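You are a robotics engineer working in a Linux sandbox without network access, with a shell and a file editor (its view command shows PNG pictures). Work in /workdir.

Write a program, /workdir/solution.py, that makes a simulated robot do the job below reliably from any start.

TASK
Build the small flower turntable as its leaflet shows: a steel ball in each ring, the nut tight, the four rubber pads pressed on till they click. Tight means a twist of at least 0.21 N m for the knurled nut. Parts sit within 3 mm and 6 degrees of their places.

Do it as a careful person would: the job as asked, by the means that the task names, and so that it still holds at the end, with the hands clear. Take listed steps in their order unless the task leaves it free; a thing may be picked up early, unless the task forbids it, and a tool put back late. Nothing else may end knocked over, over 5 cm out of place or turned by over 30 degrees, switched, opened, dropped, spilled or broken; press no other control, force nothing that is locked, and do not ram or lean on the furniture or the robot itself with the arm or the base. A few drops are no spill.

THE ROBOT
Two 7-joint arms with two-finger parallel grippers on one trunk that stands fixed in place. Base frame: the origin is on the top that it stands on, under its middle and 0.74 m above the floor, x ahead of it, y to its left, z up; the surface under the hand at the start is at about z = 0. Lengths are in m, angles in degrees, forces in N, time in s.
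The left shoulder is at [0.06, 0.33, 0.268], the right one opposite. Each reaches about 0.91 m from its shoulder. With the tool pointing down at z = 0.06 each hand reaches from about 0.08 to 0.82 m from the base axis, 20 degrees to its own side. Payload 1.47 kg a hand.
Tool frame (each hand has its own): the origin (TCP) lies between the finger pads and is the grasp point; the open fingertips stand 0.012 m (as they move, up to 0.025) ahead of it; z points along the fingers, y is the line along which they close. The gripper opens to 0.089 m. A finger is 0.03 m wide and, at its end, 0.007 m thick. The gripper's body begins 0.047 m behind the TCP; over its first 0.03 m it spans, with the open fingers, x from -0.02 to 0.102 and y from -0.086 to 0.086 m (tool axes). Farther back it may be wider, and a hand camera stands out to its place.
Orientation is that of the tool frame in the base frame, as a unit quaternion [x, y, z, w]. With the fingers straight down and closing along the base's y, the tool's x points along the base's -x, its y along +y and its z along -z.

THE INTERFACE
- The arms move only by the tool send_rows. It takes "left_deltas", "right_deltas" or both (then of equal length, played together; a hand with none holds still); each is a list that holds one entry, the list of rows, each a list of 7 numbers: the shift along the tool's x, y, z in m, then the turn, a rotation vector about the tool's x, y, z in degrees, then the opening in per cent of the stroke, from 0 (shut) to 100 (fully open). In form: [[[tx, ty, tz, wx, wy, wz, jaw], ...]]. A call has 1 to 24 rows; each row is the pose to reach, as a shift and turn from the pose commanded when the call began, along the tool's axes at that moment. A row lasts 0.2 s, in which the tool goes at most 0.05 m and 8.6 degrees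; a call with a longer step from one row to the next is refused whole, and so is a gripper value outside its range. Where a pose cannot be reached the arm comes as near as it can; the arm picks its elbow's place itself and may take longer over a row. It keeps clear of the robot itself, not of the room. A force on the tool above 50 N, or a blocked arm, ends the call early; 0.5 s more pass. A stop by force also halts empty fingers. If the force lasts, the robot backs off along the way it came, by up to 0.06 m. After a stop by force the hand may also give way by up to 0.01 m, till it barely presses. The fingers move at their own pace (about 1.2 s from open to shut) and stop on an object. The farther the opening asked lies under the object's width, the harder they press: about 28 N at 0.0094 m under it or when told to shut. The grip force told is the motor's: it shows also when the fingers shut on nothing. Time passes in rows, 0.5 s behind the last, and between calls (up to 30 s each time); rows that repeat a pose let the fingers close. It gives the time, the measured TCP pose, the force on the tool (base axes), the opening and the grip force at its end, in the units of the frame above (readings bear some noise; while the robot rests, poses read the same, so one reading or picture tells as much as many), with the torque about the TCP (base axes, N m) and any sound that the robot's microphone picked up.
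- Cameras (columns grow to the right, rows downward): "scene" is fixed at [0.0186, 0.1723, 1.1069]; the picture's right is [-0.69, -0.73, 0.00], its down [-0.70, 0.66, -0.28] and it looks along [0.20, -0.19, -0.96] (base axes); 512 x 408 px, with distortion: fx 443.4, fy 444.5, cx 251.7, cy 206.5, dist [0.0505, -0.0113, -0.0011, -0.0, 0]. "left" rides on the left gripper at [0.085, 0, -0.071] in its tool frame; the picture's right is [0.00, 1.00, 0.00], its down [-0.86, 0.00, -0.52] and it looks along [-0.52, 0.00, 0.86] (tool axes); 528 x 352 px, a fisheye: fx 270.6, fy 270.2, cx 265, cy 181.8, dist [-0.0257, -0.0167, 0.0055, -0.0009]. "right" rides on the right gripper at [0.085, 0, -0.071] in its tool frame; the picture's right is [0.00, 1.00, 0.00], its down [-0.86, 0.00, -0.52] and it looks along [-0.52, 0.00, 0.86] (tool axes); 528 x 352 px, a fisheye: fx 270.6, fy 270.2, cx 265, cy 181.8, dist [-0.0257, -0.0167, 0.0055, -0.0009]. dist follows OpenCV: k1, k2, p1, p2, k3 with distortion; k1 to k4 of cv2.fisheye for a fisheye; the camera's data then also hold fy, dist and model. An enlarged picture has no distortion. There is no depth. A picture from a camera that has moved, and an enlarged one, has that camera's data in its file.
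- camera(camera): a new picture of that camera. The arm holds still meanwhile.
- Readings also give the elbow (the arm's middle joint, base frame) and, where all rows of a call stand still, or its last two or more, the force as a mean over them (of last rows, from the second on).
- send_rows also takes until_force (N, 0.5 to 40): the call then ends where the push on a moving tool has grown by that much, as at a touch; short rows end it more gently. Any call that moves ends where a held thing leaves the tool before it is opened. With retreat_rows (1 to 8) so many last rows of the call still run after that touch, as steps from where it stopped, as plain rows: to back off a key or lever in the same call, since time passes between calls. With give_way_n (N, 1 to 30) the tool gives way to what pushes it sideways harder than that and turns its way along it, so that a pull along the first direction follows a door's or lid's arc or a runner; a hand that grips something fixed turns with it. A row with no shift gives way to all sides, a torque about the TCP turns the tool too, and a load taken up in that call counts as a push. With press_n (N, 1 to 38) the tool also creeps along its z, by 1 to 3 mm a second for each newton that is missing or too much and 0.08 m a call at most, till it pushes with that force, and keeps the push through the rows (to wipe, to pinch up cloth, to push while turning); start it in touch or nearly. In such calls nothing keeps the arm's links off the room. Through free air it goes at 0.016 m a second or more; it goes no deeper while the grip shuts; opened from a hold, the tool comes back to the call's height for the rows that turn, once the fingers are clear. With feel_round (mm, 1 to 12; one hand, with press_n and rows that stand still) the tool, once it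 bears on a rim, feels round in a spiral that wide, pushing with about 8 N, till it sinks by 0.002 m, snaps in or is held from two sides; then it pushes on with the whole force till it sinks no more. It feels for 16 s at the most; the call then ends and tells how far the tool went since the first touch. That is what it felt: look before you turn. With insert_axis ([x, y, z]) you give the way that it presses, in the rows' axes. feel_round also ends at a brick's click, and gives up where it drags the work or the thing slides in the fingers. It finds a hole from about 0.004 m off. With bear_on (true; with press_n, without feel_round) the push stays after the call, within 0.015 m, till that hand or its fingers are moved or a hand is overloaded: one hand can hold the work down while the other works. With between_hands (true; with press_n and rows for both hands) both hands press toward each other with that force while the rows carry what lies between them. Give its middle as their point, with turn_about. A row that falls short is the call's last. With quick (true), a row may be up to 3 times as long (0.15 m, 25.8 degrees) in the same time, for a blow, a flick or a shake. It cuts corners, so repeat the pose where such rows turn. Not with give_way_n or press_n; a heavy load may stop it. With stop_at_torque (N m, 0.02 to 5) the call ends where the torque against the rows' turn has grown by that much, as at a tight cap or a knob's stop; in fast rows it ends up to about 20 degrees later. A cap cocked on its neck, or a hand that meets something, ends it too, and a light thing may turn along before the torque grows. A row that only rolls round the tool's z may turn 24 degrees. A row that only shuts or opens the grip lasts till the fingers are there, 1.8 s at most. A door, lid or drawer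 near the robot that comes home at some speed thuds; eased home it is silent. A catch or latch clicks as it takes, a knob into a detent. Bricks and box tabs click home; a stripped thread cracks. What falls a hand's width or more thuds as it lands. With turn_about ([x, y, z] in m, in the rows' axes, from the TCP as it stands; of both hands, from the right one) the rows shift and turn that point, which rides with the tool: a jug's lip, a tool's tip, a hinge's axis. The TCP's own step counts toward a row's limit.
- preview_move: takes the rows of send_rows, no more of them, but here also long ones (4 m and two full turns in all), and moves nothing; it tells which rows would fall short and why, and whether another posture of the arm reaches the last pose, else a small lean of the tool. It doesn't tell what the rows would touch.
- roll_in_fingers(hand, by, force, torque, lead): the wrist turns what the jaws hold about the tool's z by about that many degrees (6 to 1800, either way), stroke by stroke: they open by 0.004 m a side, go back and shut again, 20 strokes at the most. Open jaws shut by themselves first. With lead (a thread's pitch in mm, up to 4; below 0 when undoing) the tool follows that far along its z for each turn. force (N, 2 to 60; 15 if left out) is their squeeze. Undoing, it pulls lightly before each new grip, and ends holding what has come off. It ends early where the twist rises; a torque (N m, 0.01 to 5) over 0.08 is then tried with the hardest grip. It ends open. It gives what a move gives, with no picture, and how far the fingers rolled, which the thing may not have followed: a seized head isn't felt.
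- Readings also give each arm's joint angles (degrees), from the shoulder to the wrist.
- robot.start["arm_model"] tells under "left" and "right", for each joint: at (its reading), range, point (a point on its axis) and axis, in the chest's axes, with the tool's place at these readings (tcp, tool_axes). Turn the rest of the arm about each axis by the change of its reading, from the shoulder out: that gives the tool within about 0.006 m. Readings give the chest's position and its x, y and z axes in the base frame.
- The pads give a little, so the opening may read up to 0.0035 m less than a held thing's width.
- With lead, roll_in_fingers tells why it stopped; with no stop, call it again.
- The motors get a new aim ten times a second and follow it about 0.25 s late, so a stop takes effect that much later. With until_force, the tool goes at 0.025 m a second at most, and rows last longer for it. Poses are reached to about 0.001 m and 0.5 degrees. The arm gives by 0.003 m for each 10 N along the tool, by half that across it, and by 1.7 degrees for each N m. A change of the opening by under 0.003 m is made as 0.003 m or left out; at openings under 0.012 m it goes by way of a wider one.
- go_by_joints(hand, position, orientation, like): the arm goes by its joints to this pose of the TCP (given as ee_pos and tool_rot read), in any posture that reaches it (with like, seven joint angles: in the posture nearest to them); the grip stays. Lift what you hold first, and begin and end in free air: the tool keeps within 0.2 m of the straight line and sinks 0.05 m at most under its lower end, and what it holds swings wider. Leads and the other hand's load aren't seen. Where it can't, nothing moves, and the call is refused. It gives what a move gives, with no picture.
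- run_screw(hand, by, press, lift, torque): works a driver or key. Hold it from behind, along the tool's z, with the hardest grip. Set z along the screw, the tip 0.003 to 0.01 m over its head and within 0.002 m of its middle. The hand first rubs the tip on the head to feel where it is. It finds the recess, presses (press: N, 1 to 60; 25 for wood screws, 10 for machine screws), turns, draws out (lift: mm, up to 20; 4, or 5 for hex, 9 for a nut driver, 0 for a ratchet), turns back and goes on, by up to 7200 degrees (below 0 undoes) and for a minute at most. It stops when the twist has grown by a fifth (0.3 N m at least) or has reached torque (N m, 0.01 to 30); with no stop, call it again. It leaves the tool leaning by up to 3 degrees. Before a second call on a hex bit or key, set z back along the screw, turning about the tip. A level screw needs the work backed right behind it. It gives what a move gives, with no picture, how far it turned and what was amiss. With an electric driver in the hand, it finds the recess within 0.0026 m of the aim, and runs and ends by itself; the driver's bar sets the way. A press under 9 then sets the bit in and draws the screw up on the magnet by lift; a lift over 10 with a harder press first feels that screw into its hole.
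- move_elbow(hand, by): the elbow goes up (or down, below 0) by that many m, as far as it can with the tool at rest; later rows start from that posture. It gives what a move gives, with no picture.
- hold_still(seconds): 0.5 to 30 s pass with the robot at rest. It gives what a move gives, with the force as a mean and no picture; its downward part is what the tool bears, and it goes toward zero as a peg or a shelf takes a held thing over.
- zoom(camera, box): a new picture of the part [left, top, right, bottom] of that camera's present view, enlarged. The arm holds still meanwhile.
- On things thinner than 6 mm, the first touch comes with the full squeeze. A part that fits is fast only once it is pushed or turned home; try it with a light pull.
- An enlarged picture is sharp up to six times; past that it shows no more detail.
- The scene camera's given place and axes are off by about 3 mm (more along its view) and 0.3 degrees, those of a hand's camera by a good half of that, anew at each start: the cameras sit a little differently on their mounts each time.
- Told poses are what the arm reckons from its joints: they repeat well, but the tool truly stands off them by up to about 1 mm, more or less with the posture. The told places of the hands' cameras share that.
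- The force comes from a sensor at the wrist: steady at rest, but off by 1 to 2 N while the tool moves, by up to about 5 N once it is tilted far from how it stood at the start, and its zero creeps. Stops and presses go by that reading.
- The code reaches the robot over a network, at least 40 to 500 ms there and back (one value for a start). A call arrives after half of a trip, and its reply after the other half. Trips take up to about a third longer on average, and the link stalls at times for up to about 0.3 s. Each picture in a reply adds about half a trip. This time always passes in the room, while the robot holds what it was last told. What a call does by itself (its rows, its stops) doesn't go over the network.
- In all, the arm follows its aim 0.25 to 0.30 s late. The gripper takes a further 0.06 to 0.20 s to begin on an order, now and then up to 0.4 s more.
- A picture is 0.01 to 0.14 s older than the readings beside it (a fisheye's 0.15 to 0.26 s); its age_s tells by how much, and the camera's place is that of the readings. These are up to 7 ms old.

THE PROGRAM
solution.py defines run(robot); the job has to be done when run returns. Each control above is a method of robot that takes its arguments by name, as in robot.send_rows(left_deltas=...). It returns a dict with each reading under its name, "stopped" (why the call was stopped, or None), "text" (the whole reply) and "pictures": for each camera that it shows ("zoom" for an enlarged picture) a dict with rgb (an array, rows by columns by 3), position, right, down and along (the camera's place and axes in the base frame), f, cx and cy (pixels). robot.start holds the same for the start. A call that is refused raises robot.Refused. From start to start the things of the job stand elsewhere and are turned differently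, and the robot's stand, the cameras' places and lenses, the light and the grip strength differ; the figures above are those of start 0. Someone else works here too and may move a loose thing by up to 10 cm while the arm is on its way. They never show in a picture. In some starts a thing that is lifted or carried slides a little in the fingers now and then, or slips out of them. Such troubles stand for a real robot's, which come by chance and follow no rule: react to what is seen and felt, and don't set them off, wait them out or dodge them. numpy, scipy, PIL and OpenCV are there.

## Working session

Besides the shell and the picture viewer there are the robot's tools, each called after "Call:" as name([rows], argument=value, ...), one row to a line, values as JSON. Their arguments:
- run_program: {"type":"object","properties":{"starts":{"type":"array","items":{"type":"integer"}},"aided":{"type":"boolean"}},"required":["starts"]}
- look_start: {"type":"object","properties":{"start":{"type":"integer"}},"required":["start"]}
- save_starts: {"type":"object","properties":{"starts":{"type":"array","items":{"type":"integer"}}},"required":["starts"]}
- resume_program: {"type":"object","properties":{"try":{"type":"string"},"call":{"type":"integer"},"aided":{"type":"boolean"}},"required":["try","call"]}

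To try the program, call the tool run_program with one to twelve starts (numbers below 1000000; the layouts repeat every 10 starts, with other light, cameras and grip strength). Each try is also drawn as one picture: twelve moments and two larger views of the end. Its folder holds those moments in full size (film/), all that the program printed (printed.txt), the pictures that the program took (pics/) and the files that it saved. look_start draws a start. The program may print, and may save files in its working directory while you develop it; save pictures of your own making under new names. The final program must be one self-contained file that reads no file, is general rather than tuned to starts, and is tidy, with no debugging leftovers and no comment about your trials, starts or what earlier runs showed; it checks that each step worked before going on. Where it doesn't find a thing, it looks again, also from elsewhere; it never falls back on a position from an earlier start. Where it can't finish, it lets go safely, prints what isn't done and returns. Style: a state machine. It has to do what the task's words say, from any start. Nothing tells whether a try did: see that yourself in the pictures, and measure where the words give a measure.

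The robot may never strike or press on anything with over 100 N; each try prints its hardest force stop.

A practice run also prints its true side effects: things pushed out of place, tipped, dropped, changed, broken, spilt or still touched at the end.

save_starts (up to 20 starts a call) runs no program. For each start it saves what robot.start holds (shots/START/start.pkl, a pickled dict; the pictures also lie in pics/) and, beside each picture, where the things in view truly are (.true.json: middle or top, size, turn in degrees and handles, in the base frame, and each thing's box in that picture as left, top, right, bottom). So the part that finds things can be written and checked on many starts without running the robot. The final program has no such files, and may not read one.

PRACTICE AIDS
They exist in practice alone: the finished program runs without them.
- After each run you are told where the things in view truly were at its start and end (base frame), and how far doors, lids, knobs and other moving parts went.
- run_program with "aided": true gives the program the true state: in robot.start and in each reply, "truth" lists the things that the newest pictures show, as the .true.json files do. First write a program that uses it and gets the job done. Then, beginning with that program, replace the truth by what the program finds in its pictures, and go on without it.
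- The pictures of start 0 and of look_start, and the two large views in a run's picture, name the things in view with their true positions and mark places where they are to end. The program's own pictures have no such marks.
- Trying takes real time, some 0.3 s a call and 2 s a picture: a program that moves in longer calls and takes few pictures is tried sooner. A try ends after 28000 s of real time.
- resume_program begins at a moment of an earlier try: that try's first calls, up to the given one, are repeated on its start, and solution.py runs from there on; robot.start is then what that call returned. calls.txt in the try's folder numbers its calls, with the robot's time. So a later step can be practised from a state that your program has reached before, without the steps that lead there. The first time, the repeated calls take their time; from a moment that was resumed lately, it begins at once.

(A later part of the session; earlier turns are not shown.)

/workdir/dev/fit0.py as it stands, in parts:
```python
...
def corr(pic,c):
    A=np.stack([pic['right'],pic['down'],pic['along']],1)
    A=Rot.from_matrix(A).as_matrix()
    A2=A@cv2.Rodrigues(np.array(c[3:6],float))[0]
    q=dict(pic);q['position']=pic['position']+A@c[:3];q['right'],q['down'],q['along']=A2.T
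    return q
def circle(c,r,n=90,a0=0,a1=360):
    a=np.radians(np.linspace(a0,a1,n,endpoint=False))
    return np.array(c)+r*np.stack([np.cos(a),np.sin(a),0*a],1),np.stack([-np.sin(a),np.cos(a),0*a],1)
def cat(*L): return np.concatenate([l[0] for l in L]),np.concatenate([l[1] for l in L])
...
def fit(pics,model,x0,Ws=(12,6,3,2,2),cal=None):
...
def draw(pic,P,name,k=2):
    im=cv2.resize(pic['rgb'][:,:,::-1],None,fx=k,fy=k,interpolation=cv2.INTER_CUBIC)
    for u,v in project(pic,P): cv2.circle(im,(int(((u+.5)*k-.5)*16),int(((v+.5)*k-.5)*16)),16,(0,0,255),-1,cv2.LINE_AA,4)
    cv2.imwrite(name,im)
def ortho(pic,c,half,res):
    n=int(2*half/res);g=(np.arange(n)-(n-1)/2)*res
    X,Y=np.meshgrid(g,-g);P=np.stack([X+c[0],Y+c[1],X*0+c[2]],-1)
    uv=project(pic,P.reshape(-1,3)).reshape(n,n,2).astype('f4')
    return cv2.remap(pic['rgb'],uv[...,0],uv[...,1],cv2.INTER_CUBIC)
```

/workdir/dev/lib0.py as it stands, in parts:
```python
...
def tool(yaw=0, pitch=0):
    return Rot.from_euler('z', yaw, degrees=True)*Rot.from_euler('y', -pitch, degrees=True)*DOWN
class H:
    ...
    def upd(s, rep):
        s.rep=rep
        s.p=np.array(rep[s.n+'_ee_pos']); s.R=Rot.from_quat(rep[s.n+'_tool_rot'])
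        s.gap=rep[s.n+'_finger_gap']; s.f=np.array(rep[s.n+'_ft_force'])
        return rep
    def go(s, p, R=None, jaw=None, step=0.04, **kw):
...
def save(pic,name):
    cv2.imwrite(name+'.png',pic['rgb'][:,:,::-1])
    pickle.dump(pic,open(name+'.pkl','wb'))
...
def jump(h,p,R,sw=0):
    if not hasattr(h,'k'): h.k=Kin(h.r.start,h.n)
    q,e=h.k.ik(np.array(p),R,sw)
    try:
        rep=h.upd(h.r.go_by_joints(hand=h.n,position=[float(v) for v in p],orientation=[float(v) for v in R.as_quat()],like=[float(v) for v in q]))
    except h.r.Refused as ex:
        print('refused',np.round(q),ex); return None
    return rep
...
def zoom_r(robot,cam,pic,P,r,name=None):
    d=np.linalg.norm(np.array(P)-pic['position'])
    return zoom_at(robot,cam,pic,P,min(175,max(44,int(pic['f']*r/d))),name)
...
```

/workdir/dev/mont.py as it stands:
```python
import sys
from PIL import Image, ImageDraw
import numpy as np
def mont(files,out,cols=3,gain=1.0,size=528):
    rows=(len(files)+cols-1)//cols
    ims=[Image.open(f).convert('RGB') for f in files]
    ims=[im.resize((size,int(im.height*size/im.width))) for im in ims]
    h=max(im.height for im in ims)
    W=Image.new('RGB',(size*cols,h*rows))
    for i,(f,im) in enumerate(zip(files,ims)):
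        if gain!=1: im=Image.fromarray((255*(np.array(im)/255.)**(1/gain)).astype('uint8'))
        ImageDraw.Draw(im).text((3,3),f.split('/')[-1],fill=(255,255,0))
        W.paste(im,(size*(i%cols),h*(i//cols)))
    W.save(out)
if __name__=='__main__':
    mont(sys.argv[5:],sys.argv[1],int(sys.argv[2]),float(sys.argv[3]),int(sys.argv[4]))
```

View /tmp/m1.png

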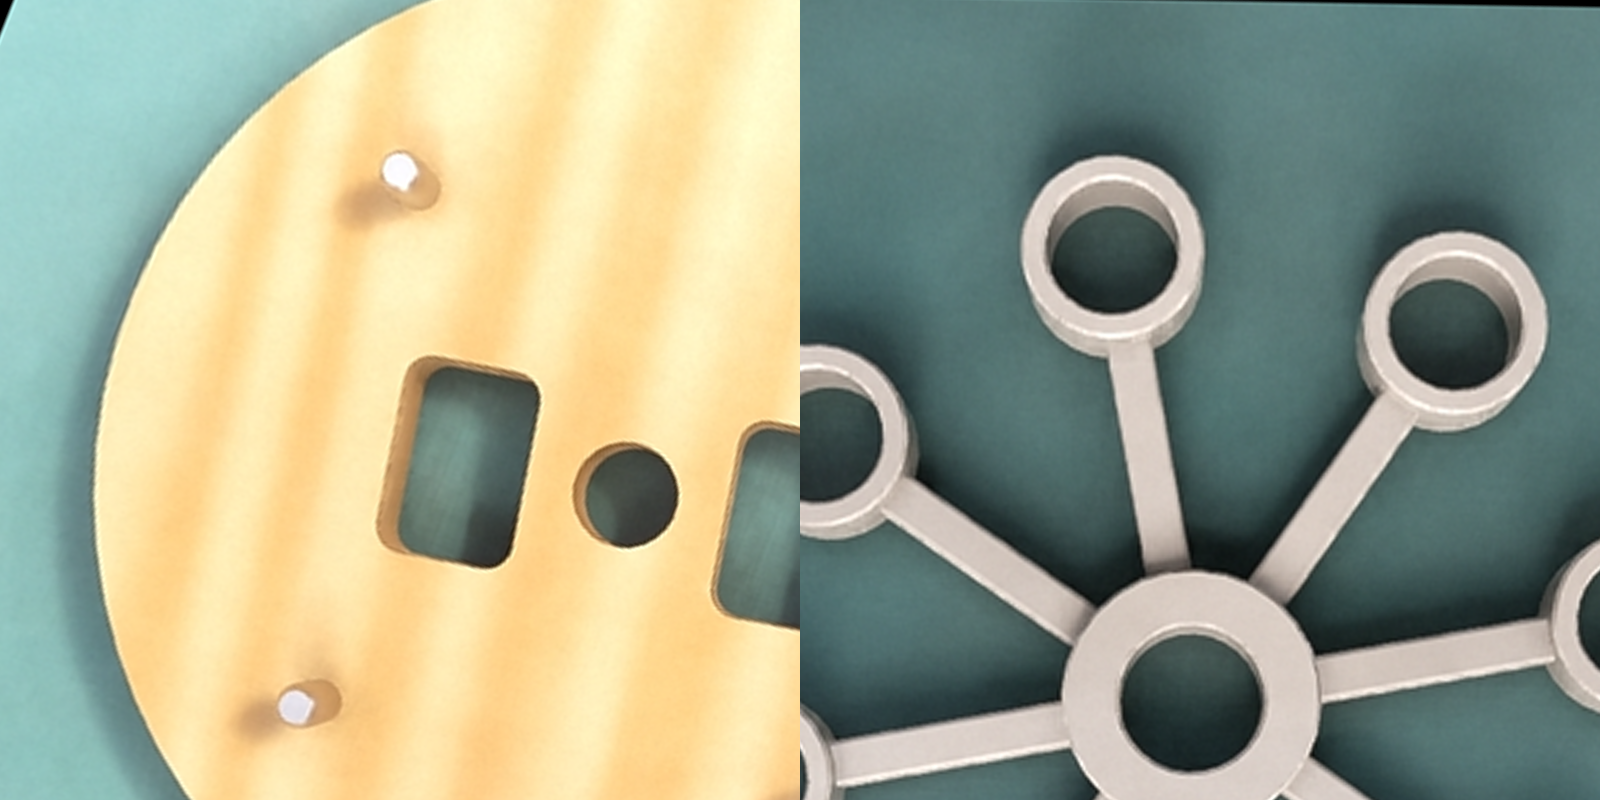

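```bash
cd /workdir/dev; cat > m1.py <<'E'
from fit0 import *
ld=lambda n:pickle.load(open(f'../runs/008_start0/{n}.pkl','rb'))
pics=[ld(f'base{i}_0') for i in range(7)]
def m(x,p):
    c=[x[6],x[7],x[8]]
    return cat(circle(c,.048),circle(c,.072))
x=fit(pics[:4],m,[0]*6+[.258,.118,.02]);print(x*1000)
x=fit(pics,m,[0]*6+[.258,.118,.02]);print(x*1000)
cal=x[:6];B=x[6:9];np.save('/tmp/cal.npy',cal)
for p in pics:
    print(fit([p],lambda x,p:cat(circle(x,.048),circle(x,.072)),B,cal=cal)*1000)
print('outer',fit(pics[4:5],lambda x,p:circle(B,x[0]),[.095],cal=cal)*1000)
sp=[ld(f'base{i}_1') for i in range(7)]
print('spindle',fit(sp,lambda x,p:circle(x[:3],x[3],40),[*B[:2],.069,.003],cal=cal,Ws=(4,3,2,2))*1000)
def tile(name,c,half,res):
    im=ortho(corr(ld(name),cal),c,half,res)[:,:,::-1].copy();n=len(im)
    return im
cv2.imwrite('/tmp/m1.png',np.hstack([tile('disc1_0',[.265,.382,.012],.1,.00025),tile('cage1_0',[.259,-.103,.009],.08,.0002)]))
E
python3 m1.py
```

```text
n 720 med 0.1394011869698068
[ 10.818   6.984  -6.628  -1.332 -44.387  82.131 258.178 118.564  32.641]
n 1207 med 0.26124200384733104
[  0.282   0.85    3.348  -0.562   5.856  -1.771 258.132 118.521  20.746]
n 180 med 0.09314282499083495
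[258.084 118.679  20.917]
n 180 med 0.08831247833332496
[258.195 118.532  20.811]
n 180 med 0.149945477036025
[257.945 118.043  20.624]
n 180 med 0.08966771360428091
[258.011 118.593  20.778]
n 180 med 0.12021900003902995
[258.687 117.899  21.742]
n 165 med 0.1011724170192508
[258.596 117.711  20.538]
n 174 med 0.08421536797343884
[258.074 118.508  20.661]
n 86 med 0.7681914874104101
outer [94.942]
n 189 med 0.43909498439459044
spindle [258.277 118.454  69.816   3.009]
```

View /tmp/m1.png

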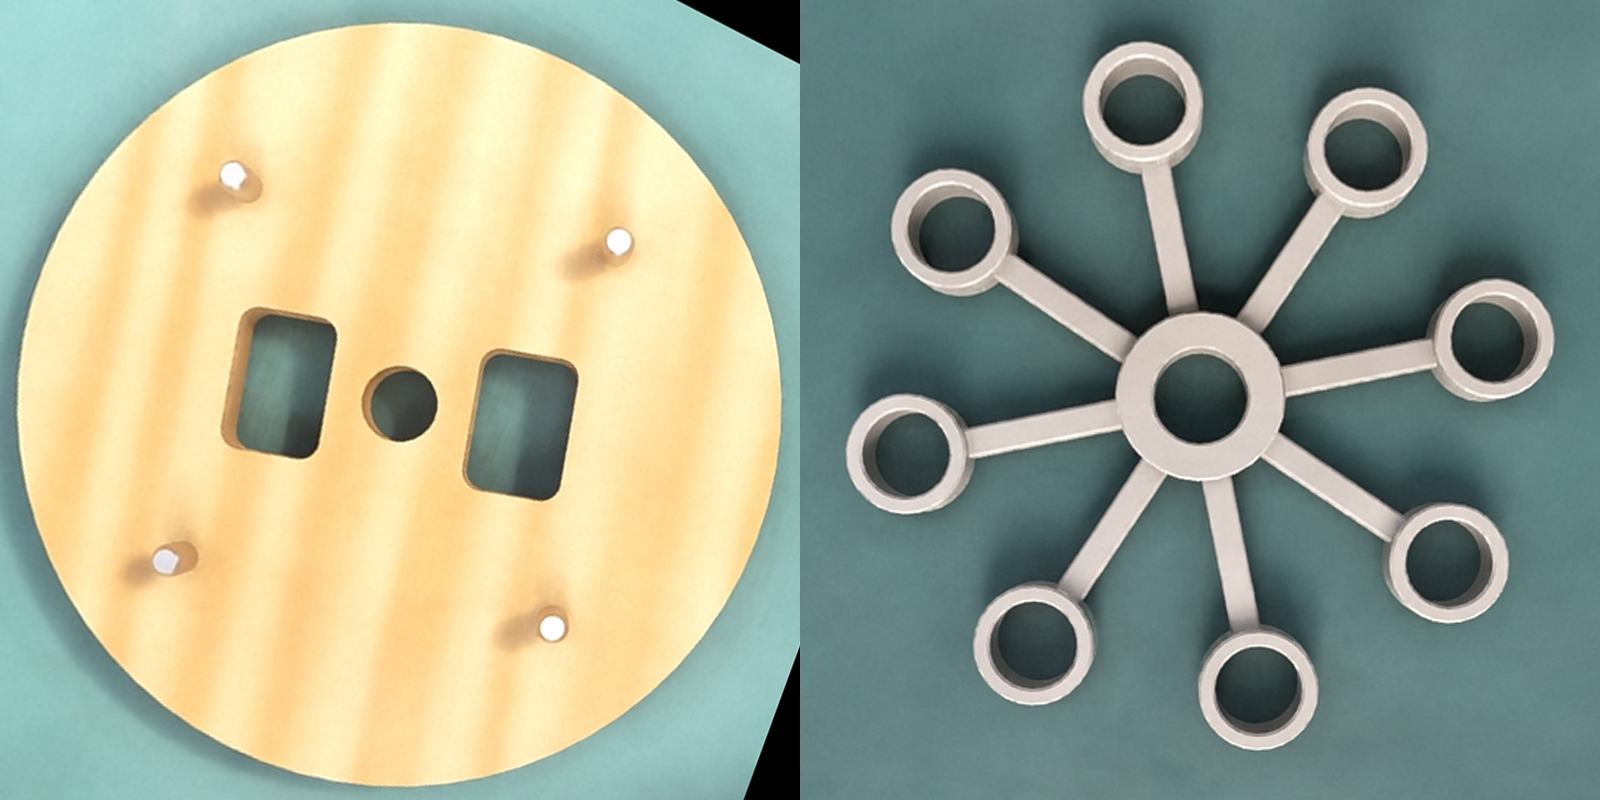

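```bash
cd /workdir/dev; cat > m2.py <<'E'
from fit0 import *
ld=lambda n:pickle.load(open(f'../runs/008_start0/{n}.pkl','rb'))
cal=np.load('/tmp/cal.npy')
def rot(y): return cv2.Rodrigues(np.array([0,0,y]))[0]
def place(m,c,y): return m[0]@rot(y).T+c,m[1]@rot(y).T
def line(a,b,n):
    a,b=np.array(a),np.array(b);return np.linspace(a,b,n),np.tile((b-a)/np.linalg.norm(b-a),(n,1))
def disc(R,rh,a,b,w):
    L=[circle([0,0,0],R,120),circle([0,0,0],rh,40)]
    for s in(1,-1):
        L+=[line([s*a,-.012,0],[s*a,.012,0],12),line([s*b,-.012,0],[s*b,.012,0],12),line([s*.024,w,0],[s*.037,w,0],8),line([s*.024,-w,0],[s*.037,-w,0],8)]
    return cat(*L)
for i in range(4):
    p=[ld(f'disc{i}_0'),ld(f'disc{i}_1')]
    x=fit(p,lambda x,p:place(disc(.095,*x[4:8]),x[:3],x[3]),[.265,.382,.012,-.174,.0095,.018,.043,.018],cal=cal,Ws=(6,3,2,2));print('disc',x*1000)
    c=x[:3];y=x[3]
    x=fit(p[:1],lambda x,p:place(cat(*[circle([x[0]*np.cos(a),x[0]*np.sin(a),x[1]],x[2],24) for a in np.radians([45,135,225,315])]),c,y),[.066,.011,.003],cal=cal,Ws=(4,2,2));print(' pegs',x*1000)
def cage(R,ro,ri,ho,hi,hz):
    L=[circle([0,0,hz],ho,60),circle([0,0,hz],hi,40)]
    for a in np.radians(np.arange(8)*45):
        c=[R*np.cos(a),R*np.sin(a),0];L+=[circle(c,ro,24),circle(c,ri,24)]
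    return cat(*L)
for i in range(3):
    p=[ld(f'cage{i}_0'),ld(f'cage{i}_1')]
    x=fit(p,lambda x,p:place(cage(.06,*x[4:9]),x[:3],x[3]),[.259,-.103,.009,.19,.012,.0087,.017,.0093,-.002],cal=cal,Ws=(6,3,2,2));print('cage',x*1000)
    draw(corr(p[1],cal),place(cage(.06,*x[4:9]),x[:3],x[3])[0],f'/tmp/c{i}.png',1)
for n,c,ro,ri in (('bush',[.428,.004,.029],.009,.0043),('washer',[.422,-.065,.008],.014,.0043),('nut',[.429,-.149,.012],.0145,.004)):
    p=[ld(f'{n}{i}_0') for i in range(3)]
    x=fit(p,lambda x,p:cat(circle(x[:3],x[3]),circle(x[:3],x[4],40)),[*c,ro,ri],cal=cal,Ws=(16,8,4,3));print(n,x*1000)
    draw(corr(p[0],cal),cat(circle(x[:3],x[3]),circle(x[:3],x[4],40))[0],f'/tmp/{n}.png',1)
import mont
mont.mont(['/tmp/c2.png','/tmp/bush.png','/tmp/washer.png','/tmp/nut.png','../runs/008_start0/disc3_0.png','../runs/008_start0/base5_1.png'],'/tmp/m1.png',3,1,528)
E
python3 m2.py | grep -v '^n '
```

```text
disc [ 264.917  381.422   13.027 -171.443    9.489   18.049   42.96    17.943]
 pegs [66.064 11.006  2.769]
disc [ 265.019  380.921   13.161 -171.15     9.475   18.028   42.901   17.927]
 pegs [66.116 10.234  2.813]
disc [ 264.849  381.38    12.929 -171.386    9.488   18.049   42.948   17.956]
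 pegs [66.072 10.79   2.835]
disc [ 264.442  380.679   13.158 -169.893    9.485   18.018   42.902   17.953]
 pegs [65.987 11.184  2.63 ]
cage [ 258.818 -102.812    9.13   193.874   11.916    8.756   16.852    9.552   -0.018]
cage [ 259.097 -102.294    8.921  193.564   11.926    8.746   16.836    9.443    1.233]
cage [ 259.252 -102.532    9.11   195.393   11.942    8.726   16.928    9.527    0.066]
bush [428.953   4.     27.86    9.016   4.38 ]
washer [422.778 -65.032   7.136  13.931   4.475]
nut [ 429.008 -148.764   12.019   14.719    4.355]
```

View /tmp/m1.png

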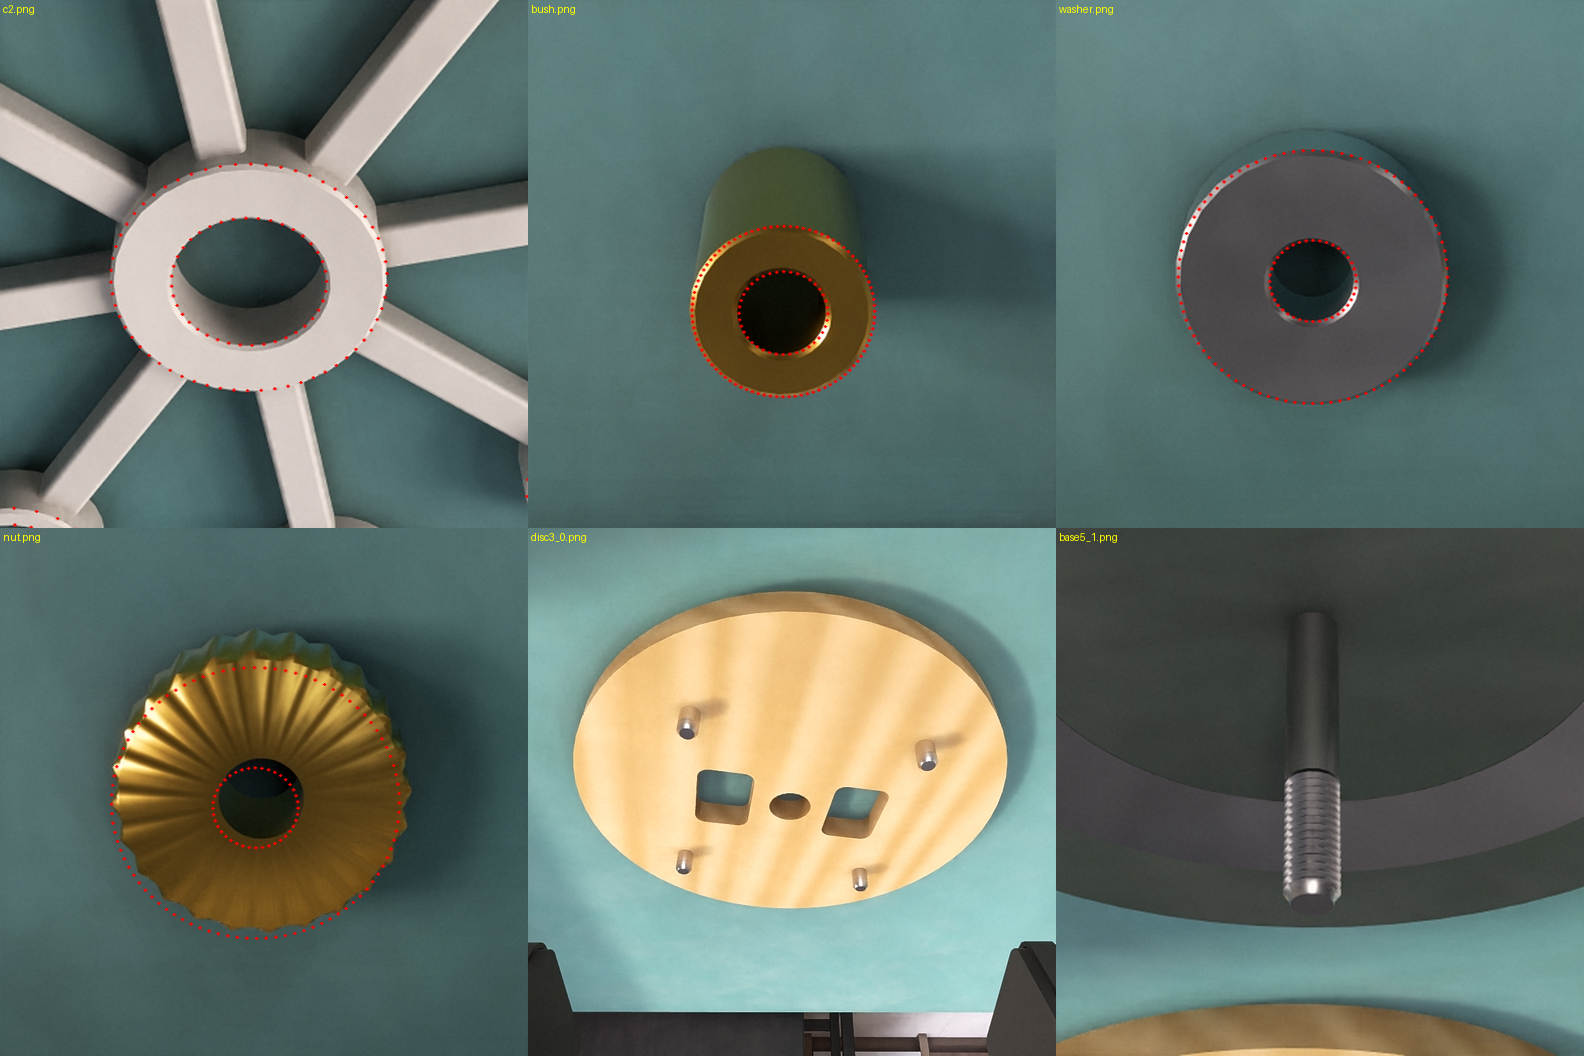

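```bash
cd /workdir; cat > dev/exp1.py <<'E'
def tip(g):
    y=0.035465-(0.089-g)/2
    return 0.0115+np.sqrt(0.055**2-y*y)-0.042039
def J(g): return float(np.clip((g+0.0)/0.089*100,0,100))
def show(tag,h):
    r=h.rep; extra={k:v for k,v in r.items() if not any(w in k for w in ('left_','right_','chest','text','pictures','joints allow'))}
    print(tag,np.round(h.p,4),'gap',h.gap,'F',h.f,'M',r[h.n+'_moment'],'gf',r[h.n+'_gripper_force'],extra)
def snap(h,name,P=None,r=0.035):
    pic=h.r.camera(camera=h.n)['pictures'][h.n]
    zoom_r(h.r,h.n,pic,h.p+h.R.apply([0,0,0.02]) if P is None else P,r,name)
def still(h,n=1,jaw=None,**kw):
    if jaw is not None: h.jaw=jaw
    return h.upd(h.r.send_rows(**{h.n+'_deltas':[[[0,0,0,0,0,0,h.jaw]]*n]},**kw))
def down(h,d,F,step=0.004):
    n=int(np.ceil(d/step)); return h.upd(h.r.send_rows(**{h.n+'_deltas':[[[0,0,d*k/n,0,0,0,h.jaw] for k in range(1,n+1)]]},until_force=F))
def pick(h,name,xy,yaw,w,floor,lift,op=0.012):
    Q=tool(yaw); h.go([*h.p[:2],max(h.p[2],0.13)]); h.go([*xy,0.13],Q,jaw=J(w+op))
    z=floor+tip(w+op); h.go([*xy,z+0.008],Q); h.go([*xy,z+0.008],Q); down(h,0.012,2,0.002); show(name+' touch',h)
    h.go(h.p+[0,0,lift+tip(w)-tip(w+op)]); still(h,jaw=J(w-0.0105)); show(name+' grip',h)
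    z=h.p[2]; h.go([*h.p[:2],0.12],step=0.02); show(name+' lift',h); snap(h,name+'_held')
    return z
def put(h,name,xy,zg,zrim,zseat,w,yaw=None):
    Q=h.R if yaw is None else tool(yaw)
    h.go([*xy,0.12],Q,step=0.03); h.go([*xy,zg+zrim+0.004],Q); h.go([*xy,zg+zrim+0.004],Q); snap(h,name+'_over')
    down(h,0.004+zrim-zseat+0.002,3,0.003); show(name+f' down (rim {zg+zrim:.4f} seat {zg+zseat:.4f})',h)
    if h.p[2]>zg+zseat+0.002:
        still(h,2,press_n=8,feel_round=4); show(name+' felt',h); print(h.rep['text'].split('\n')[-1])
def release(h,name,w):
    still(h,jaw=J(w+0.008)); h.go([*h.p[:2],0.12]); snap(h,name+'_done',B,0.1)
B=np.array([0.289,-0.042,0.02])
def run(robot):
    L=H(robot,'left'); R=H(robot,'right')
    jump(L,[0.30,0.33,0.30],tool(90)); jump(R,[0.33,-0.2,0.2],tool(-40))
    z=pick(R,'bush',[.431,-.156],-20,.018,0,.012); put(R,'bush',B[:2],z,.069,.02,.018); release(R,'bush',.018)
    z=pick(R,'cage',[.289,-.255],-87,.034,.006,.0004,0.008); put(R,'cage',B[:2],z,.049,.02,.034); release(R,'cage',.034)
    balls=[(0.259, -0.452), (0.294, -0.429), (0.329, -0.406), (0.364, -0.383), (0.282, -0.487), (0.317, -0.464), (0.352, -0.441), (0.387, -0.418)]
    for i,b in enumerate(balls):
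        z=pick(R,f'ball{i}',b,-56,.016,.014,.0008,.008)
        a=np.radians(-87+45*i); xy=B[:2]+.06*np.array([np.cos(a),np.sin(a)])
        R.go([*xy,.12]); R.go([*xy,z+.02]); R.go([*xy,z+.02]); down(R,.01,2,.002); show('ball down',R); still(R,jaw=J(.024)); R.go([*xy,.12])
    snap(R,'balls_done',B,.1)
    jump(R,[0.30,-0.36,0.30],tool(-90))
    z=pick(L,'disc',[.275,.192],107,.036,0,.002,.014); put(L,'disc',B[:2],z,.049,.036,.036); release(L,'disc',.036)
    jump(L,[0.30,0.33,0.30],tool(90))
    z=pick(R,'washer',[.417,-.215],-20,.028,0,.001); put(R,'washer',B[:2],z,.069,.049,.028); release(R,'washer',.028)
    z=pick(R,'nut',[.462,-.284],-20,.030,0,.001); put(R,'nut',B[:2],z,.069,.066,.030); snap(R,'nut_on')
E
cat dev/lib0.py dev/exp1.py > solution.py
```

```text
(no output)
```

Call:
run_program(starts=[6])

```text
start 6: the program ran to its end; ended at 298 s after 234 calls; force stops 0; side effects: tt nut is still touched; picture: runs/009_start6/film.png
truly, at the start (base frame, m): green spindle base middle [0.289, -0.042, 0.035], turned -91.0 degrees; brass bush middle [0.431, -0.156, 0.015], turned -82.0 degrees; ball cage middle [0.289, -0.255, 0.005], turned -87.0 degrees; steel ball middle [0.259, -0.452, 0.019], turned -56.0 degrees; steel ball middle [0.294, -0.429, 0.019], turned -56.0 degrees; steel ball middle [0.329, -0.406, 0.019], turned -56.0 degrees; steel ball middle [0.364, -0.383, 0.019], turned -56.0 degrees; steel ball middle [0.282, -0.487, 0.019], turned -56.0 degrees; steel ball middle [0.317, -0.464, 0.019], turned -56.0 degrees; steel ball middle [0.352, -0.441, 0.019], turned -56.0 degrees; steel ball middle [0.387, -0.418, 0.019], turned -56.0 degrees; plywood disc middle [0.275, 0.192, 0.012], turned -73.0 degrees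; thick washer middle [0.417, -0.215, 0.004], turned -75.0 degrees; knurled nut middle [0.462, -0.284, 0.006], turned -75.0 degrees; rubber pad middle [0.459, 0.096, 0.013], turned -51.0 degrees; rubber pad middle [0.521, 0.179, 0.013], turned -65.0 degrees
truly, at the end (base frame, m): green spindle base middle [0.289, -0.042, 0.035], turned -91.0 degrees; brass bush middle [0.29, -0.042, 0.035], turned -86.0 degrees; ball cage middle [0.291, -0.041, 0.025], turned -86.0 degrees; plywood disc middle [0.29, -0.042, 0.047], turned -73.0 degrees; thick washer middle [0.29, -0.042, 0.053], turned -75.0 degrees; knurled nut middle [0.289, -0.042, 0.07], turned -88.0 degrees; rubber pad middle [0.459, 0.096, 0.013], turned -51.0 degrees; rubber pad middle [0.521, 0.179, 0.013], turned -65.0 degrees; rubber pad middle [0.438, 0.183, 0.013], turned -120.0 degrees; rubber pad middle [0.466, 0.323, 0.013], turned -98.0 degrees; turntable leaflet middle [0.604, -0.079, 0.133], turned -89.0 degrees; ball block middle [0.323, -0.434, 0.007], turned -57.0 degrees
her grip [ 0.4168 -0.2151  0.0261] gap 0.0276 F [ 0.  -0.5  0.7] M [0.07, -0.02, 0.0] gf 25.1 {'stopped': None, 'time': 261.2}
washer lift [ 0.4156 -0.2151  0.1195] gap 0.0276 F [-0.2 -0.3  0.1] M [0.05, -0.02, 0.0] gf 25.6 {'stopped': None, 'time': 262.9}
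washer down (rim 0.0951 seat 0.0751) [ 0.2894 -0.0417  0.0749] gap 0.0276 F [-0.2 -0.7  1.2] M [0.09, -0.02, 0.0] gf 25.5 {'stopped': "stopped in row 9 (right hand): the force on the tool changed by as much as was asked; the commanded pose now lies on the row's line, as far along as the tool got", 'time': 270.2, 'stopped in row 9 (right hand)': "the force on the tool changed by as much as was asked; the commanded pose now lies on the row's line, as far along as the tool got"}
nut touch [ 0.4622 -0.2843  0.0239] gap 0.0417 F [-0.3 -0.5  1.5] M [0.07, -0.01, 0.01] gf 0.0 {'stopped': "stopped in row 6 (right hand): the force on the tool changed by as much as was asked; the commanded pose now lies on the row's line, as far along as the tool got", 'time': 279.8, 'stopped in row 6 (right hand)': "the force on the tool changed by as much as was asked; the commanded pose now lies on the row's line, as far along as the tool got"}
nut grip [ 0.4622 -0.2842  0.026 ] gap 0.0297 F [ 0.2 -0.4  1. ] M [0.08, 0.0, 0.01] gf 24.9 {'stopped': None, 'time': 282.1}
nut lift [ 0.4614 -0.2845  0.1203] gap 0.0297 F [ 0.  -0.4  0.3] M [0.05, 0.0, 0.0] gf 25.7 {'stopped': None, 'time': 283.8}
nut down (rim 0.0950 seat 0.0920) [ 0.2884 -0.042   0.0946] gap 0.0297 F [ 0.3 -0.4  0.4] M [0.05, 0.0, 0.0] gf 25.0 {'stopped': "stopped in row 4 (right hand): the force on the tool changed by as much as was asked; the commanded pose now lies on the row's line, as far along as the tool got", 'time': 290.2, 'stopped in row 4 (right hand)': "the force on the tool changed by as much as was asked; the commanded pose now lies on the row's line, as far along as the tool got"}
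nut felt [ 0.2892 -0.042   0.0897] gap 0.0276 F [ 0.9 -0.5  1.5] M [0.09, 0.04, -0.01] gf 20.8 {'stopped': 'stopped in row 2 (right hand): it sank and bears again, or is held from two sides; the commanded pose is now the measured one', 'time': 297.6, 'the right tool went since the first touch': [0.0003, -0.0003, -0.0007], 'stopped in row 2 (right hand)': 'it sank and bears again, or is held from two sides; the commanded pose is now the measured one'}
stopped in row 2 (right hand): it sank and bears again, or is held from two sides; the commanded pose is now the measured one
```

```bash
cd /workdir/runs/009_start6; sed -e "s/{'stopped': None.*//; s/(right hand): the force on the tool changed.*//; s/(left hand): the force on the tool changed.*//" printed.txt | grep -v 'ball[2-7]' | cut -c1-220; python3 ../../dev/mont.py /tmp/m1.png 4 1.2 400 bush_held.png bush_over.png cage_held.png cage_over.png ball0_held.png balls_done.png disc_held.png disc_over.png washer_held.png washer_over.png nut_over.png nut_on.png; tail -3 calls.txt
```

```text
bush touch [ 0.4313 -0.1556  0.0247] gap 0.03 F [-0.2 -0.2  0.7] M [0.02, -0.04, 0.01] gf 0.0 {'stopped': "stopped in row 6 
bush grip [ 0.4306 -0.1558  0.0368] gap 0.0168 F [-0.2 -0.4  0.2] M [0.04, -0.01, 0.0] gf 21.3 
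bush lift [ 0.4308 -0.1555  0.1199] gap 0.0168 F [-0.1 -0.2 -0.7] M [0.02, -0.01, 0.0] gf 20.9 
bush down (rim 0.1058 seat 0.0568) [ 0.2895 -0.0419  0.0854] gap 0.0168 F [ 0.  -0.9  0.5] M [0.1, 0.02, 0.0] gf 21.5 {'stopped': "stopped in row 10 
bush felt [ 0.2889 -0.0421  0.0564] gap 0.0168 F [-0.5 -0.7  1.2] M [0.05, -0.05, 0.0] gf 21.6 {'stopped': 'stopped in row 2 (right hand): it sank and bears again, or is held from two sides; the commanded pose is now the
stopped in row 2 (right hand): it sank and bears again, or is held from two sides; the commanded pose is now the measured one
cage touch [ 0.2885 -0.255   0.0297] gap 0.042 F [-0.1 -0.3  0.8] M [0.06, 0.01, 0.0] gf 0.0 {'stopped': "stopped in row 6 
cage grip [ 0.2884 -0.2551  0.0307] gap 0.0339 F [ 0.1 -0.1  0.6] M [0.04, 0.04, -0.01] gf 27.1 
cage lift [ 0.2887 -0.2552  0.121 ] gap 0.0339 F [-0.2 -0.4 -0.4] M [0.07, -0.03, -0.01] gf 27.5 
cage down (rim 0.0797 seat 0.0507) [ 0.2892 -0.0411  0.0503] gap 0.0339 F [ 0.  -0.4  0.2] M [0.05, -0.05, 0.02] gf 27.7 {'stopped': "stopped in row 12 
ball0 touch [ 0.26   -0.4522  0.0388] gap 0.0237 F [0.  0.  0.8] M [0.02, -0.03, 0.01] gf 0.1 {'stopped': "stopped in row 6 
ball0 grip [ 0.26   -0.4521  0.04  ] gap 0.0159 F [-0.3 -0.2  0.2] M [0.02, -0.03, 0.01] gf 23.9 
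ball0 lift [ 0.2599 -0.452   0.1201] gap 0.0159 F [-0.3 -0.2  0.1] M [0.02, -0.06, 0.01] gf 23.9 
ball down [ 0.292  -0.1017  0.0542] gap 0.0159 F [ 0.2 -0.1  0.3] M [0.02, 0.02, 0.01] gf 24.8 {'stopped': "stopped in row 5 
ball1 touch [ 0.2946 -0.4281  0.0393] gap 0.0243 F [0.  0.2 0.9] M [0.03, 0.03, 0.0] gf 0.1 {'stopped': "stopped in row 6 
ball1 grip [ 0.2946 -0.428   0.0401] gap 0.0159 F [-0.2 -0.3  0.4] M [0.02, 0.01, 0.0] gf 26.2 
ball1 lift [ 0.294  -0.4286  0.1195] gap 0.0159 F [-0.1 -0.3  0.2] M [0.05, -0.02, 0.0] gf 26.4 
ball down [ 0.3336 -0.0822  0.0541] gap 0.0159 F [ 0.1 -0.2  0.9] M [0.02, 0.0, 0.0] gf 26.2 {'stopped': "stopped in row 5 
ball down [ 0.3496 -0.0388  0.054 ] gap 0.0159 F [ 0.  -0.1  1.3] M [0.01, 0.0, 0.0] gf 26.4 {'stopped': "stopped in row 5 
ball down [0.3296 0.0034 0.0539] gap 0.0159 F [-0.2 -0.6  1.2] M [0.04, -0.01, 0.0] gf 26.4 {'stopped': "stopped in row 5 
ball down [0.2862 0.0184 0.0542] gap 0.0159 F [-0.2  0.2  1.1] M [-0.02, -0.05, 0.0] gf 26.8 {'stopped': "stopped in row 5 
ball down [ 0.244  -0.0021  0.0538] gap 0.0159 F [ 0.  -0.1  1. ] M [0.02, -0.05, 0.0] gf 26.6 {'stopped': "stopped in row 5 
ball down [ 0.2285 -0.0449  0.054 ] gap 0.0159 F [-0.1 -0.2  0.9] M [0.03, -0.03, 0.0] gf 26.6 {'stopped': "stopped in row 5 
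ball down [ 0.2496 -0.0865  0.054 ] gap 0.0159 F [-0.1  0.1  1.1] M [-0.02, 0.03, 0.01] gf 26.7 {'stopped': "stopped in row 5 
disc touch [0.2754 0.1914 0.0229] gap 0.0501 F [-0.2  0.2  0.5] M [-0.01, -0.07, 0.0] gf 0.3 {'stopped': "stopped in row 6 
disc grip [0.2751 0.1917 0.0267] gap 0.036 F [ 0.3 -0.3  0.4] M [0.09, 0.12, 0.01] gf 26.8 
disc lift [0.2743 0.1914 0.1197] gap 0.036 F [-0.1  0.5 -2.2] M [-0.09, -0.01, -0.01] gf 26.4 
disc down (rim 0.0757 seat 0.0627) [ 0.2899 -0.042   0.0625] gap 0.036 F [-0.2  0.1 -2.1] M [-0.03, -0.03, -0.01] gf 27.3 {'stopped': "stopped in row 7 
washer touch [ 0.4169 -0.2151  0.024 ] gap 0.0405 F [-0.2 -0.7  1.5] M [0.08, 0.0, 0.0] gf 0.0 {'stopped': "stopped in row 6 
washer grip [ 0.4168 -0.2151  0.0261] gap 0.0276 F [ 0.  -0.5  0.7] M [0.07, -0.02, 0.0] gf 25.1 
washer lift [ 0.4156 -0.2151  0.1195] gap 0.0276 F [-0.2 -0.3  0.1] M [0.05, -0.02, 0.0] gf 25.6 
washer down (rim 0.0951 seat 0.0751) [ 0.2894 -0.0417  0.0749] gap 0.0276 F [-0.2 -0.7  1.2] M [0.09, -0.02, 0.0] gf 25.5 {'stopped': "stopped in row 9 
nut touch [ 0.4622 -0.2843  0.0239] gap 0.0417 F [-0.3 -0.5  1.5] M [0.07, -0.01, 0.01] gf 0.0 {'stopped': "stopped in row 6 
nut grip [ 0.4622 -0.2842  0.026 ] gap 0.0297 F [ 0.2 -0.4  1. ] M [0.08, 0.0, 0.01] gf 24.9 
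nut lift [ 0.4614 -0.2845  0.1203] gap 0.0297 F [ 0.  -0.4  0.3] M [0.05, 0.0, 0.0] gf 25.7 
nut down (rim 0.0950 seat 0.0920) [ 0.2884 -0.042   0.0946] gap 0.0297 F [ 0.3 -0.4  0.4] M [0.05, 0.0, 0.0] gf 25.0 {'stopped': "stopped in row 4 
nut felt [ 0.2892 -0.042   0.0897] gap 0.0276 F [ 0.9 -0.5  1.5] M [0.09, 0.04, -0.01] gf 20.8 {'stopped': 'stopped in row 2 (right hand): it sank and bears again, or is held from two sides; the commanded pose is now the
stopped in row 2 (right hand): it sank and bears again, or is held from two sides; the commanded pose is now the measured one
232 297.6 s send_rows
233 297.8 s camera
234 297.9 s zoom
```

View /tmp/m1.png

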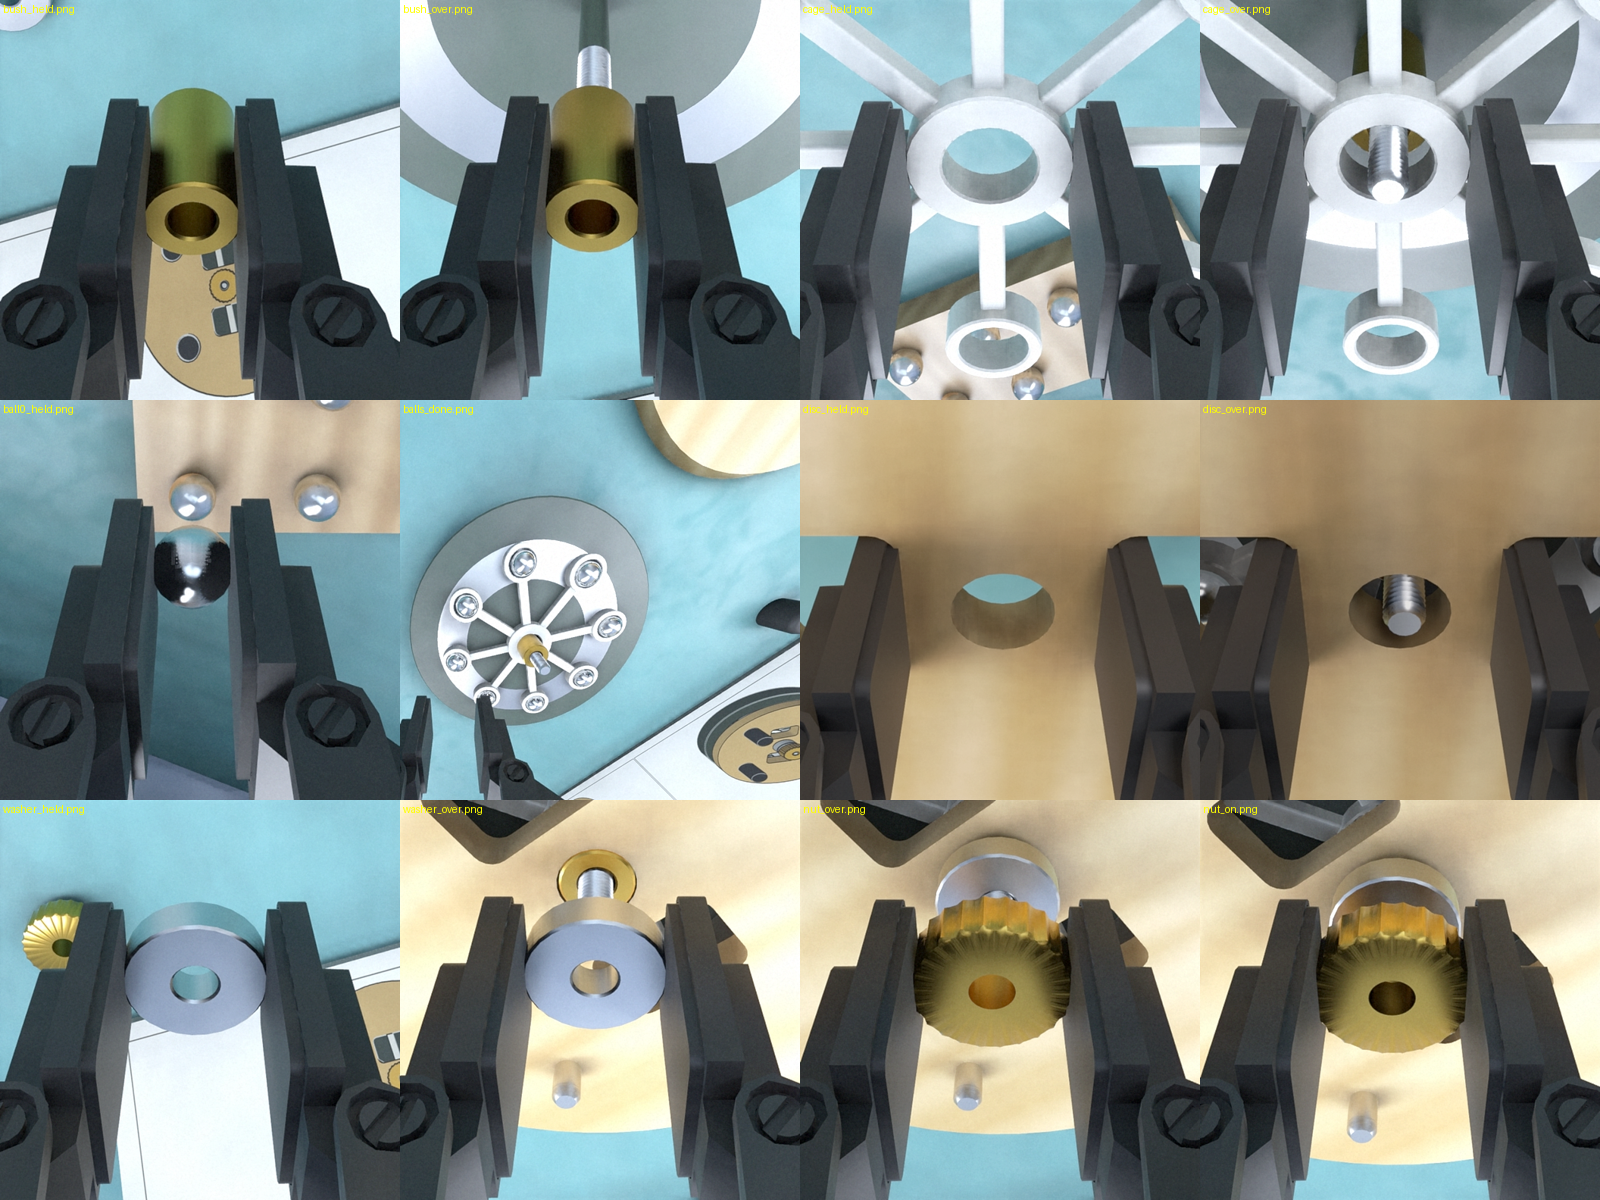

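```bash
cd /workdir; sed -i "s/    print(tag,np.round(h.p,4).*/    print(tag,np.round(h.p,4),'gap',h.gap,'F',h.f,'M',r[h.n+'_moment'],'gf',r[h.n+'_gripper_force'],{k:str(v)[:150] for k,v in extra.items() if v is not None and not k.startswith('stopped in')})/" dev/exp1.py; cat > dev/exp2.py <<'E'
def run(robot):
    L=H(robot,'left'); R=H(robot,'right'); R.jaw=J(0.0195)
    for i in range(4):
        rep=R.upd(robot.roll_in_fingers(hand='right',by=1080,force=15,torque=0.3,lead=1.25))
        show('roll',R); print([l for l in rep['text'].split('\n') if not l.startswith(('left','right_','chest'))], R.rep['right_joint angles'])
        snap(R,f'roll{i}')
        if 'twist' in rep['text'] : break
    R.jaw=J(0.042)
    R.go([*R.p[:2],0.15]); snap(R,'nut_done',B,0.1)
    jump(R,[0.30,-0.36,0.30],tool(-90))
    for i,b in enumerate([(0.459, 0.096),(0.521, 0.179)]):
        z=pick(L,f'pad{i}',b,15,.024,0,.008)
        a=np.radians(-73+45+90*i); xy=B[:2]+.066*np.array([np.cos(a),np.sin(a)])
        L.go([*xy,.12]); L.go([*xy,z+.063]); L.go([*xy,z+.063]); snap(L,f'pad{i}_over')
        print('rim',z+.059,'seat',z+.048)
        down(L,.018,3,.002); show('pad down',L)
        for F in ((8,14,20,28) if i==0 else (30,)):
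            still(L,5,press_n=F); show(f'press {F}',L)
        snap(L,f'pad{i}_on')
        still(L,jaw=J(.036)); L.go([*xy,.12]); snap(L,f'pad{i}_done',B,.1)
E
cat dev/lib0.py dev/exp1.py dev/exp2.py > solution.py
```

```text
(no output)
```

Call:
resume_program(try="009_start6", call=232)

```text
start 6: the program ran to its end; ended at 510 s after 62 calls; force stops 0; side effects: none; picture: runs/010_start6/film.png
truly, at the start (base frame, m): green spindle base middle [0.289, -0.042, 0.035], turned -91.0 degrees; brass bush middle [0.431, -0.156, 0.015], turned -82.0 degrees; ball cage middle [0.289, -0.255, 0.005], turned -87.0 degrees; steel ball middle [0.259, -0.452, 0.019], turned -56.0 degrees; steel ball middle [0.294, -0.429, 0.019], turned -56.0 degrees; steel ball middle [0.329, -0.406, 0.019], turned -56.0 degrees; steel ball middle [0.364, -0.383, 0.019], turned -56.0 degrees; steel ball middle [0.282, -0.487, 0.019], turned -56.0 degrees; steel ball middle [0.317, -0.464, 0.019], turned -56.0 degrees; steel ball middle [0.352, -0.441, 0.019], turned -56.0 degrees; steel ball middle [0.387, -0.418, 0.019], turned -56.0 degrees; plywood disc middle [0.275, 0.192, 0.012], turned -73.0 degrees; thick washer middle [0.417, -0.215, 0.004], turned -75.0 degrees; knurled nut middle [0.462, -0.284, 0.006], turned -75.0 degrees; rubber pad middle [0.459, 0.096, 0.013], turned -51.0 degrees; rubber pad middle [0.521, 0.179, 0.013], turned -65.0 degrees
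truly, at the end (base frame, m): green spindle base middle [0.289, -0.042, 0.035], turned -91.0 degrees; ball cage middle [0.291, -0.041, 0.025], turned -90.0 degrees; plywood disc middle [0.29, -0.041, 0.047], turned -85.0 degrees; thick washer middle [0.29, -0.042, 0.053], turned -75.0 degrees; knurled nut middle [0.289, -0.042, 0.063], turned -102.0 degrees; rubber pad middle [0.34, -0.084, 0.061], turned -63.0 degrees; rubber pad middle [0.309, 0.006, 0.06], turned -80.0 degrees; rubber pad middle [0.438, 0.183, 0.013], turned -120.0 degrees; rubber pad middle [0.466, 0.323, 0.013], turned -98.0 degrees; turntable leaflet middle [0.606, -0.08, 0.133], turned -89.0 degrees; ball block middle [0.323, -0.434, 0.007], turned -57.0 degrees; potted bay middle [0.344, -0.647, 0.253], turned 0.0 degrees; bay pot middle [0.35, -0.658, 0.138], turned 0.0 degrees
3 0.1 1. ] M [-0.01, 0.05, 0.01] gf 0.1 {'stopped': 'the twist at the wrist rose to the torque asked for', 'time': '451.0', 'fingers rolled': '85.0', 'strokes': '3'}
['time: 451.0', 'fingers rolled: 85.0', 'strokes: 3', 'stopped: the twist at the wrist rose to the torque asked for'] [21.5, -4.7, 30.2, 148.9, 4.9, 35.3, 80.4]
pad0 touch [0.4587 0.0965 0.0243] gap 0.036 F [0.2 0.2 0.2] M [-0.02, 0.03, 0.0] gf 0.1 {'stopped': "stopped in row 6 (left hand): the force on the tool changed by as much as was asked; the commanded pose now lies on the row's line, as far along as th", 'time': '465.3'}
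pad0 grip [0.4585 0.0967 0.0334] gap 0.0219 F [ 0.3  0.2 -0.1] M [-0.04, 0.04, -0.01] gf 21.1 {'time': '468.1'}
pad0 lift [0.459  0.0967 0.1199] gap 0.0219 F [ 0.1  0.2 -0.4] M [-0.04, 0.01, -0.01] gf 21.5 {'time': '469.8'}
rim 0.0924 seat 0.0814
pad down [ 0.3466 -0.0728  0.0922] gap 0.0237 F [0.2 0.  1.2] M [-0.02, 0.02, 0.01] gf 25.5 {'stopped': "stopped in row 5 (left hand): the force on the tool changed by as much as was asked; the commanded pose now lies on the row's line, as far along as th", 'time': '475.6'}
press 8 [ 0.3473 -0.0736  0.0918] gap 0.0237 F [-0.9  0.6  7.1] M [-0.01, 0.01, 0.0] gf 25.5 {'time': '477.3'}
press 14 [ 0.3473 -0.0754  0.0915] gap 0.0237 F [-3.1  1.9 13.9] M [0.04, 0.06, 0.02] gf 25.6 {'time': '478.9'}
press 20 [ 0.3471 -0.0755  0.0803] gap 0.0237 F [-3.8  3.3 18.5] M [0.14, 0.16, -0.03] gf 25.6 {'time': '480.6', 'heard': 'snap'}
press 28 [ 0.3476 -0.0765  0.0733] gap 0.0231 F [-4.6  2.9 22.5] M [0.19, 0.23, 0.0] gf 25.7 {'time': '482.2'}
pad1 touch [0.5205 0.1795 0.0281] gap 0.036 F [ 0.4  0.2 -0.2] M [-0.03, 0.06, 0.0] gf 0.1 {'stopped': "stopped in row 4 (left hand): the force on the tool changed by as much as was asked; the commanded pose now lies on the row's line, as far along as th", 'time': '494.3'}
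pad1 grip [0.5204 0.1797 0.037 ] gap 0.0219 F [ 0.3  0.4 -0.2] M [-0.06, 0.04, -0.01] gf 21.0 {'time': '496.6'}
pad1 lift [0.5205 0.1791 0.1199] gap 0.0219 F [ 0.1  0.4 -0.2] M [-0.06, 0.02, -0.01] gf 21.5 {'time': '498.2'}
rim 0.096 seat 0.08499999999999999
pad down [0.321  0.0154 0.0959] gap 0.0237 F [0.  0.4 0.6] M [-0.07, -0.02, 0.0] gf 25.4 {'stopped': "stopped in row 5 (left hand): the force on the tool changed by as much as was asked; the commanded pose now lies on the row's line, as far along as th", 'time': '504.2'}
press 30 [0.3213 0.0099 0.0859] gap 0.0231 F [-4.2 -4.8 13.1] M [-0.22, 0.02, -0.06] gf 25.9 {'time': '505.9'}
```

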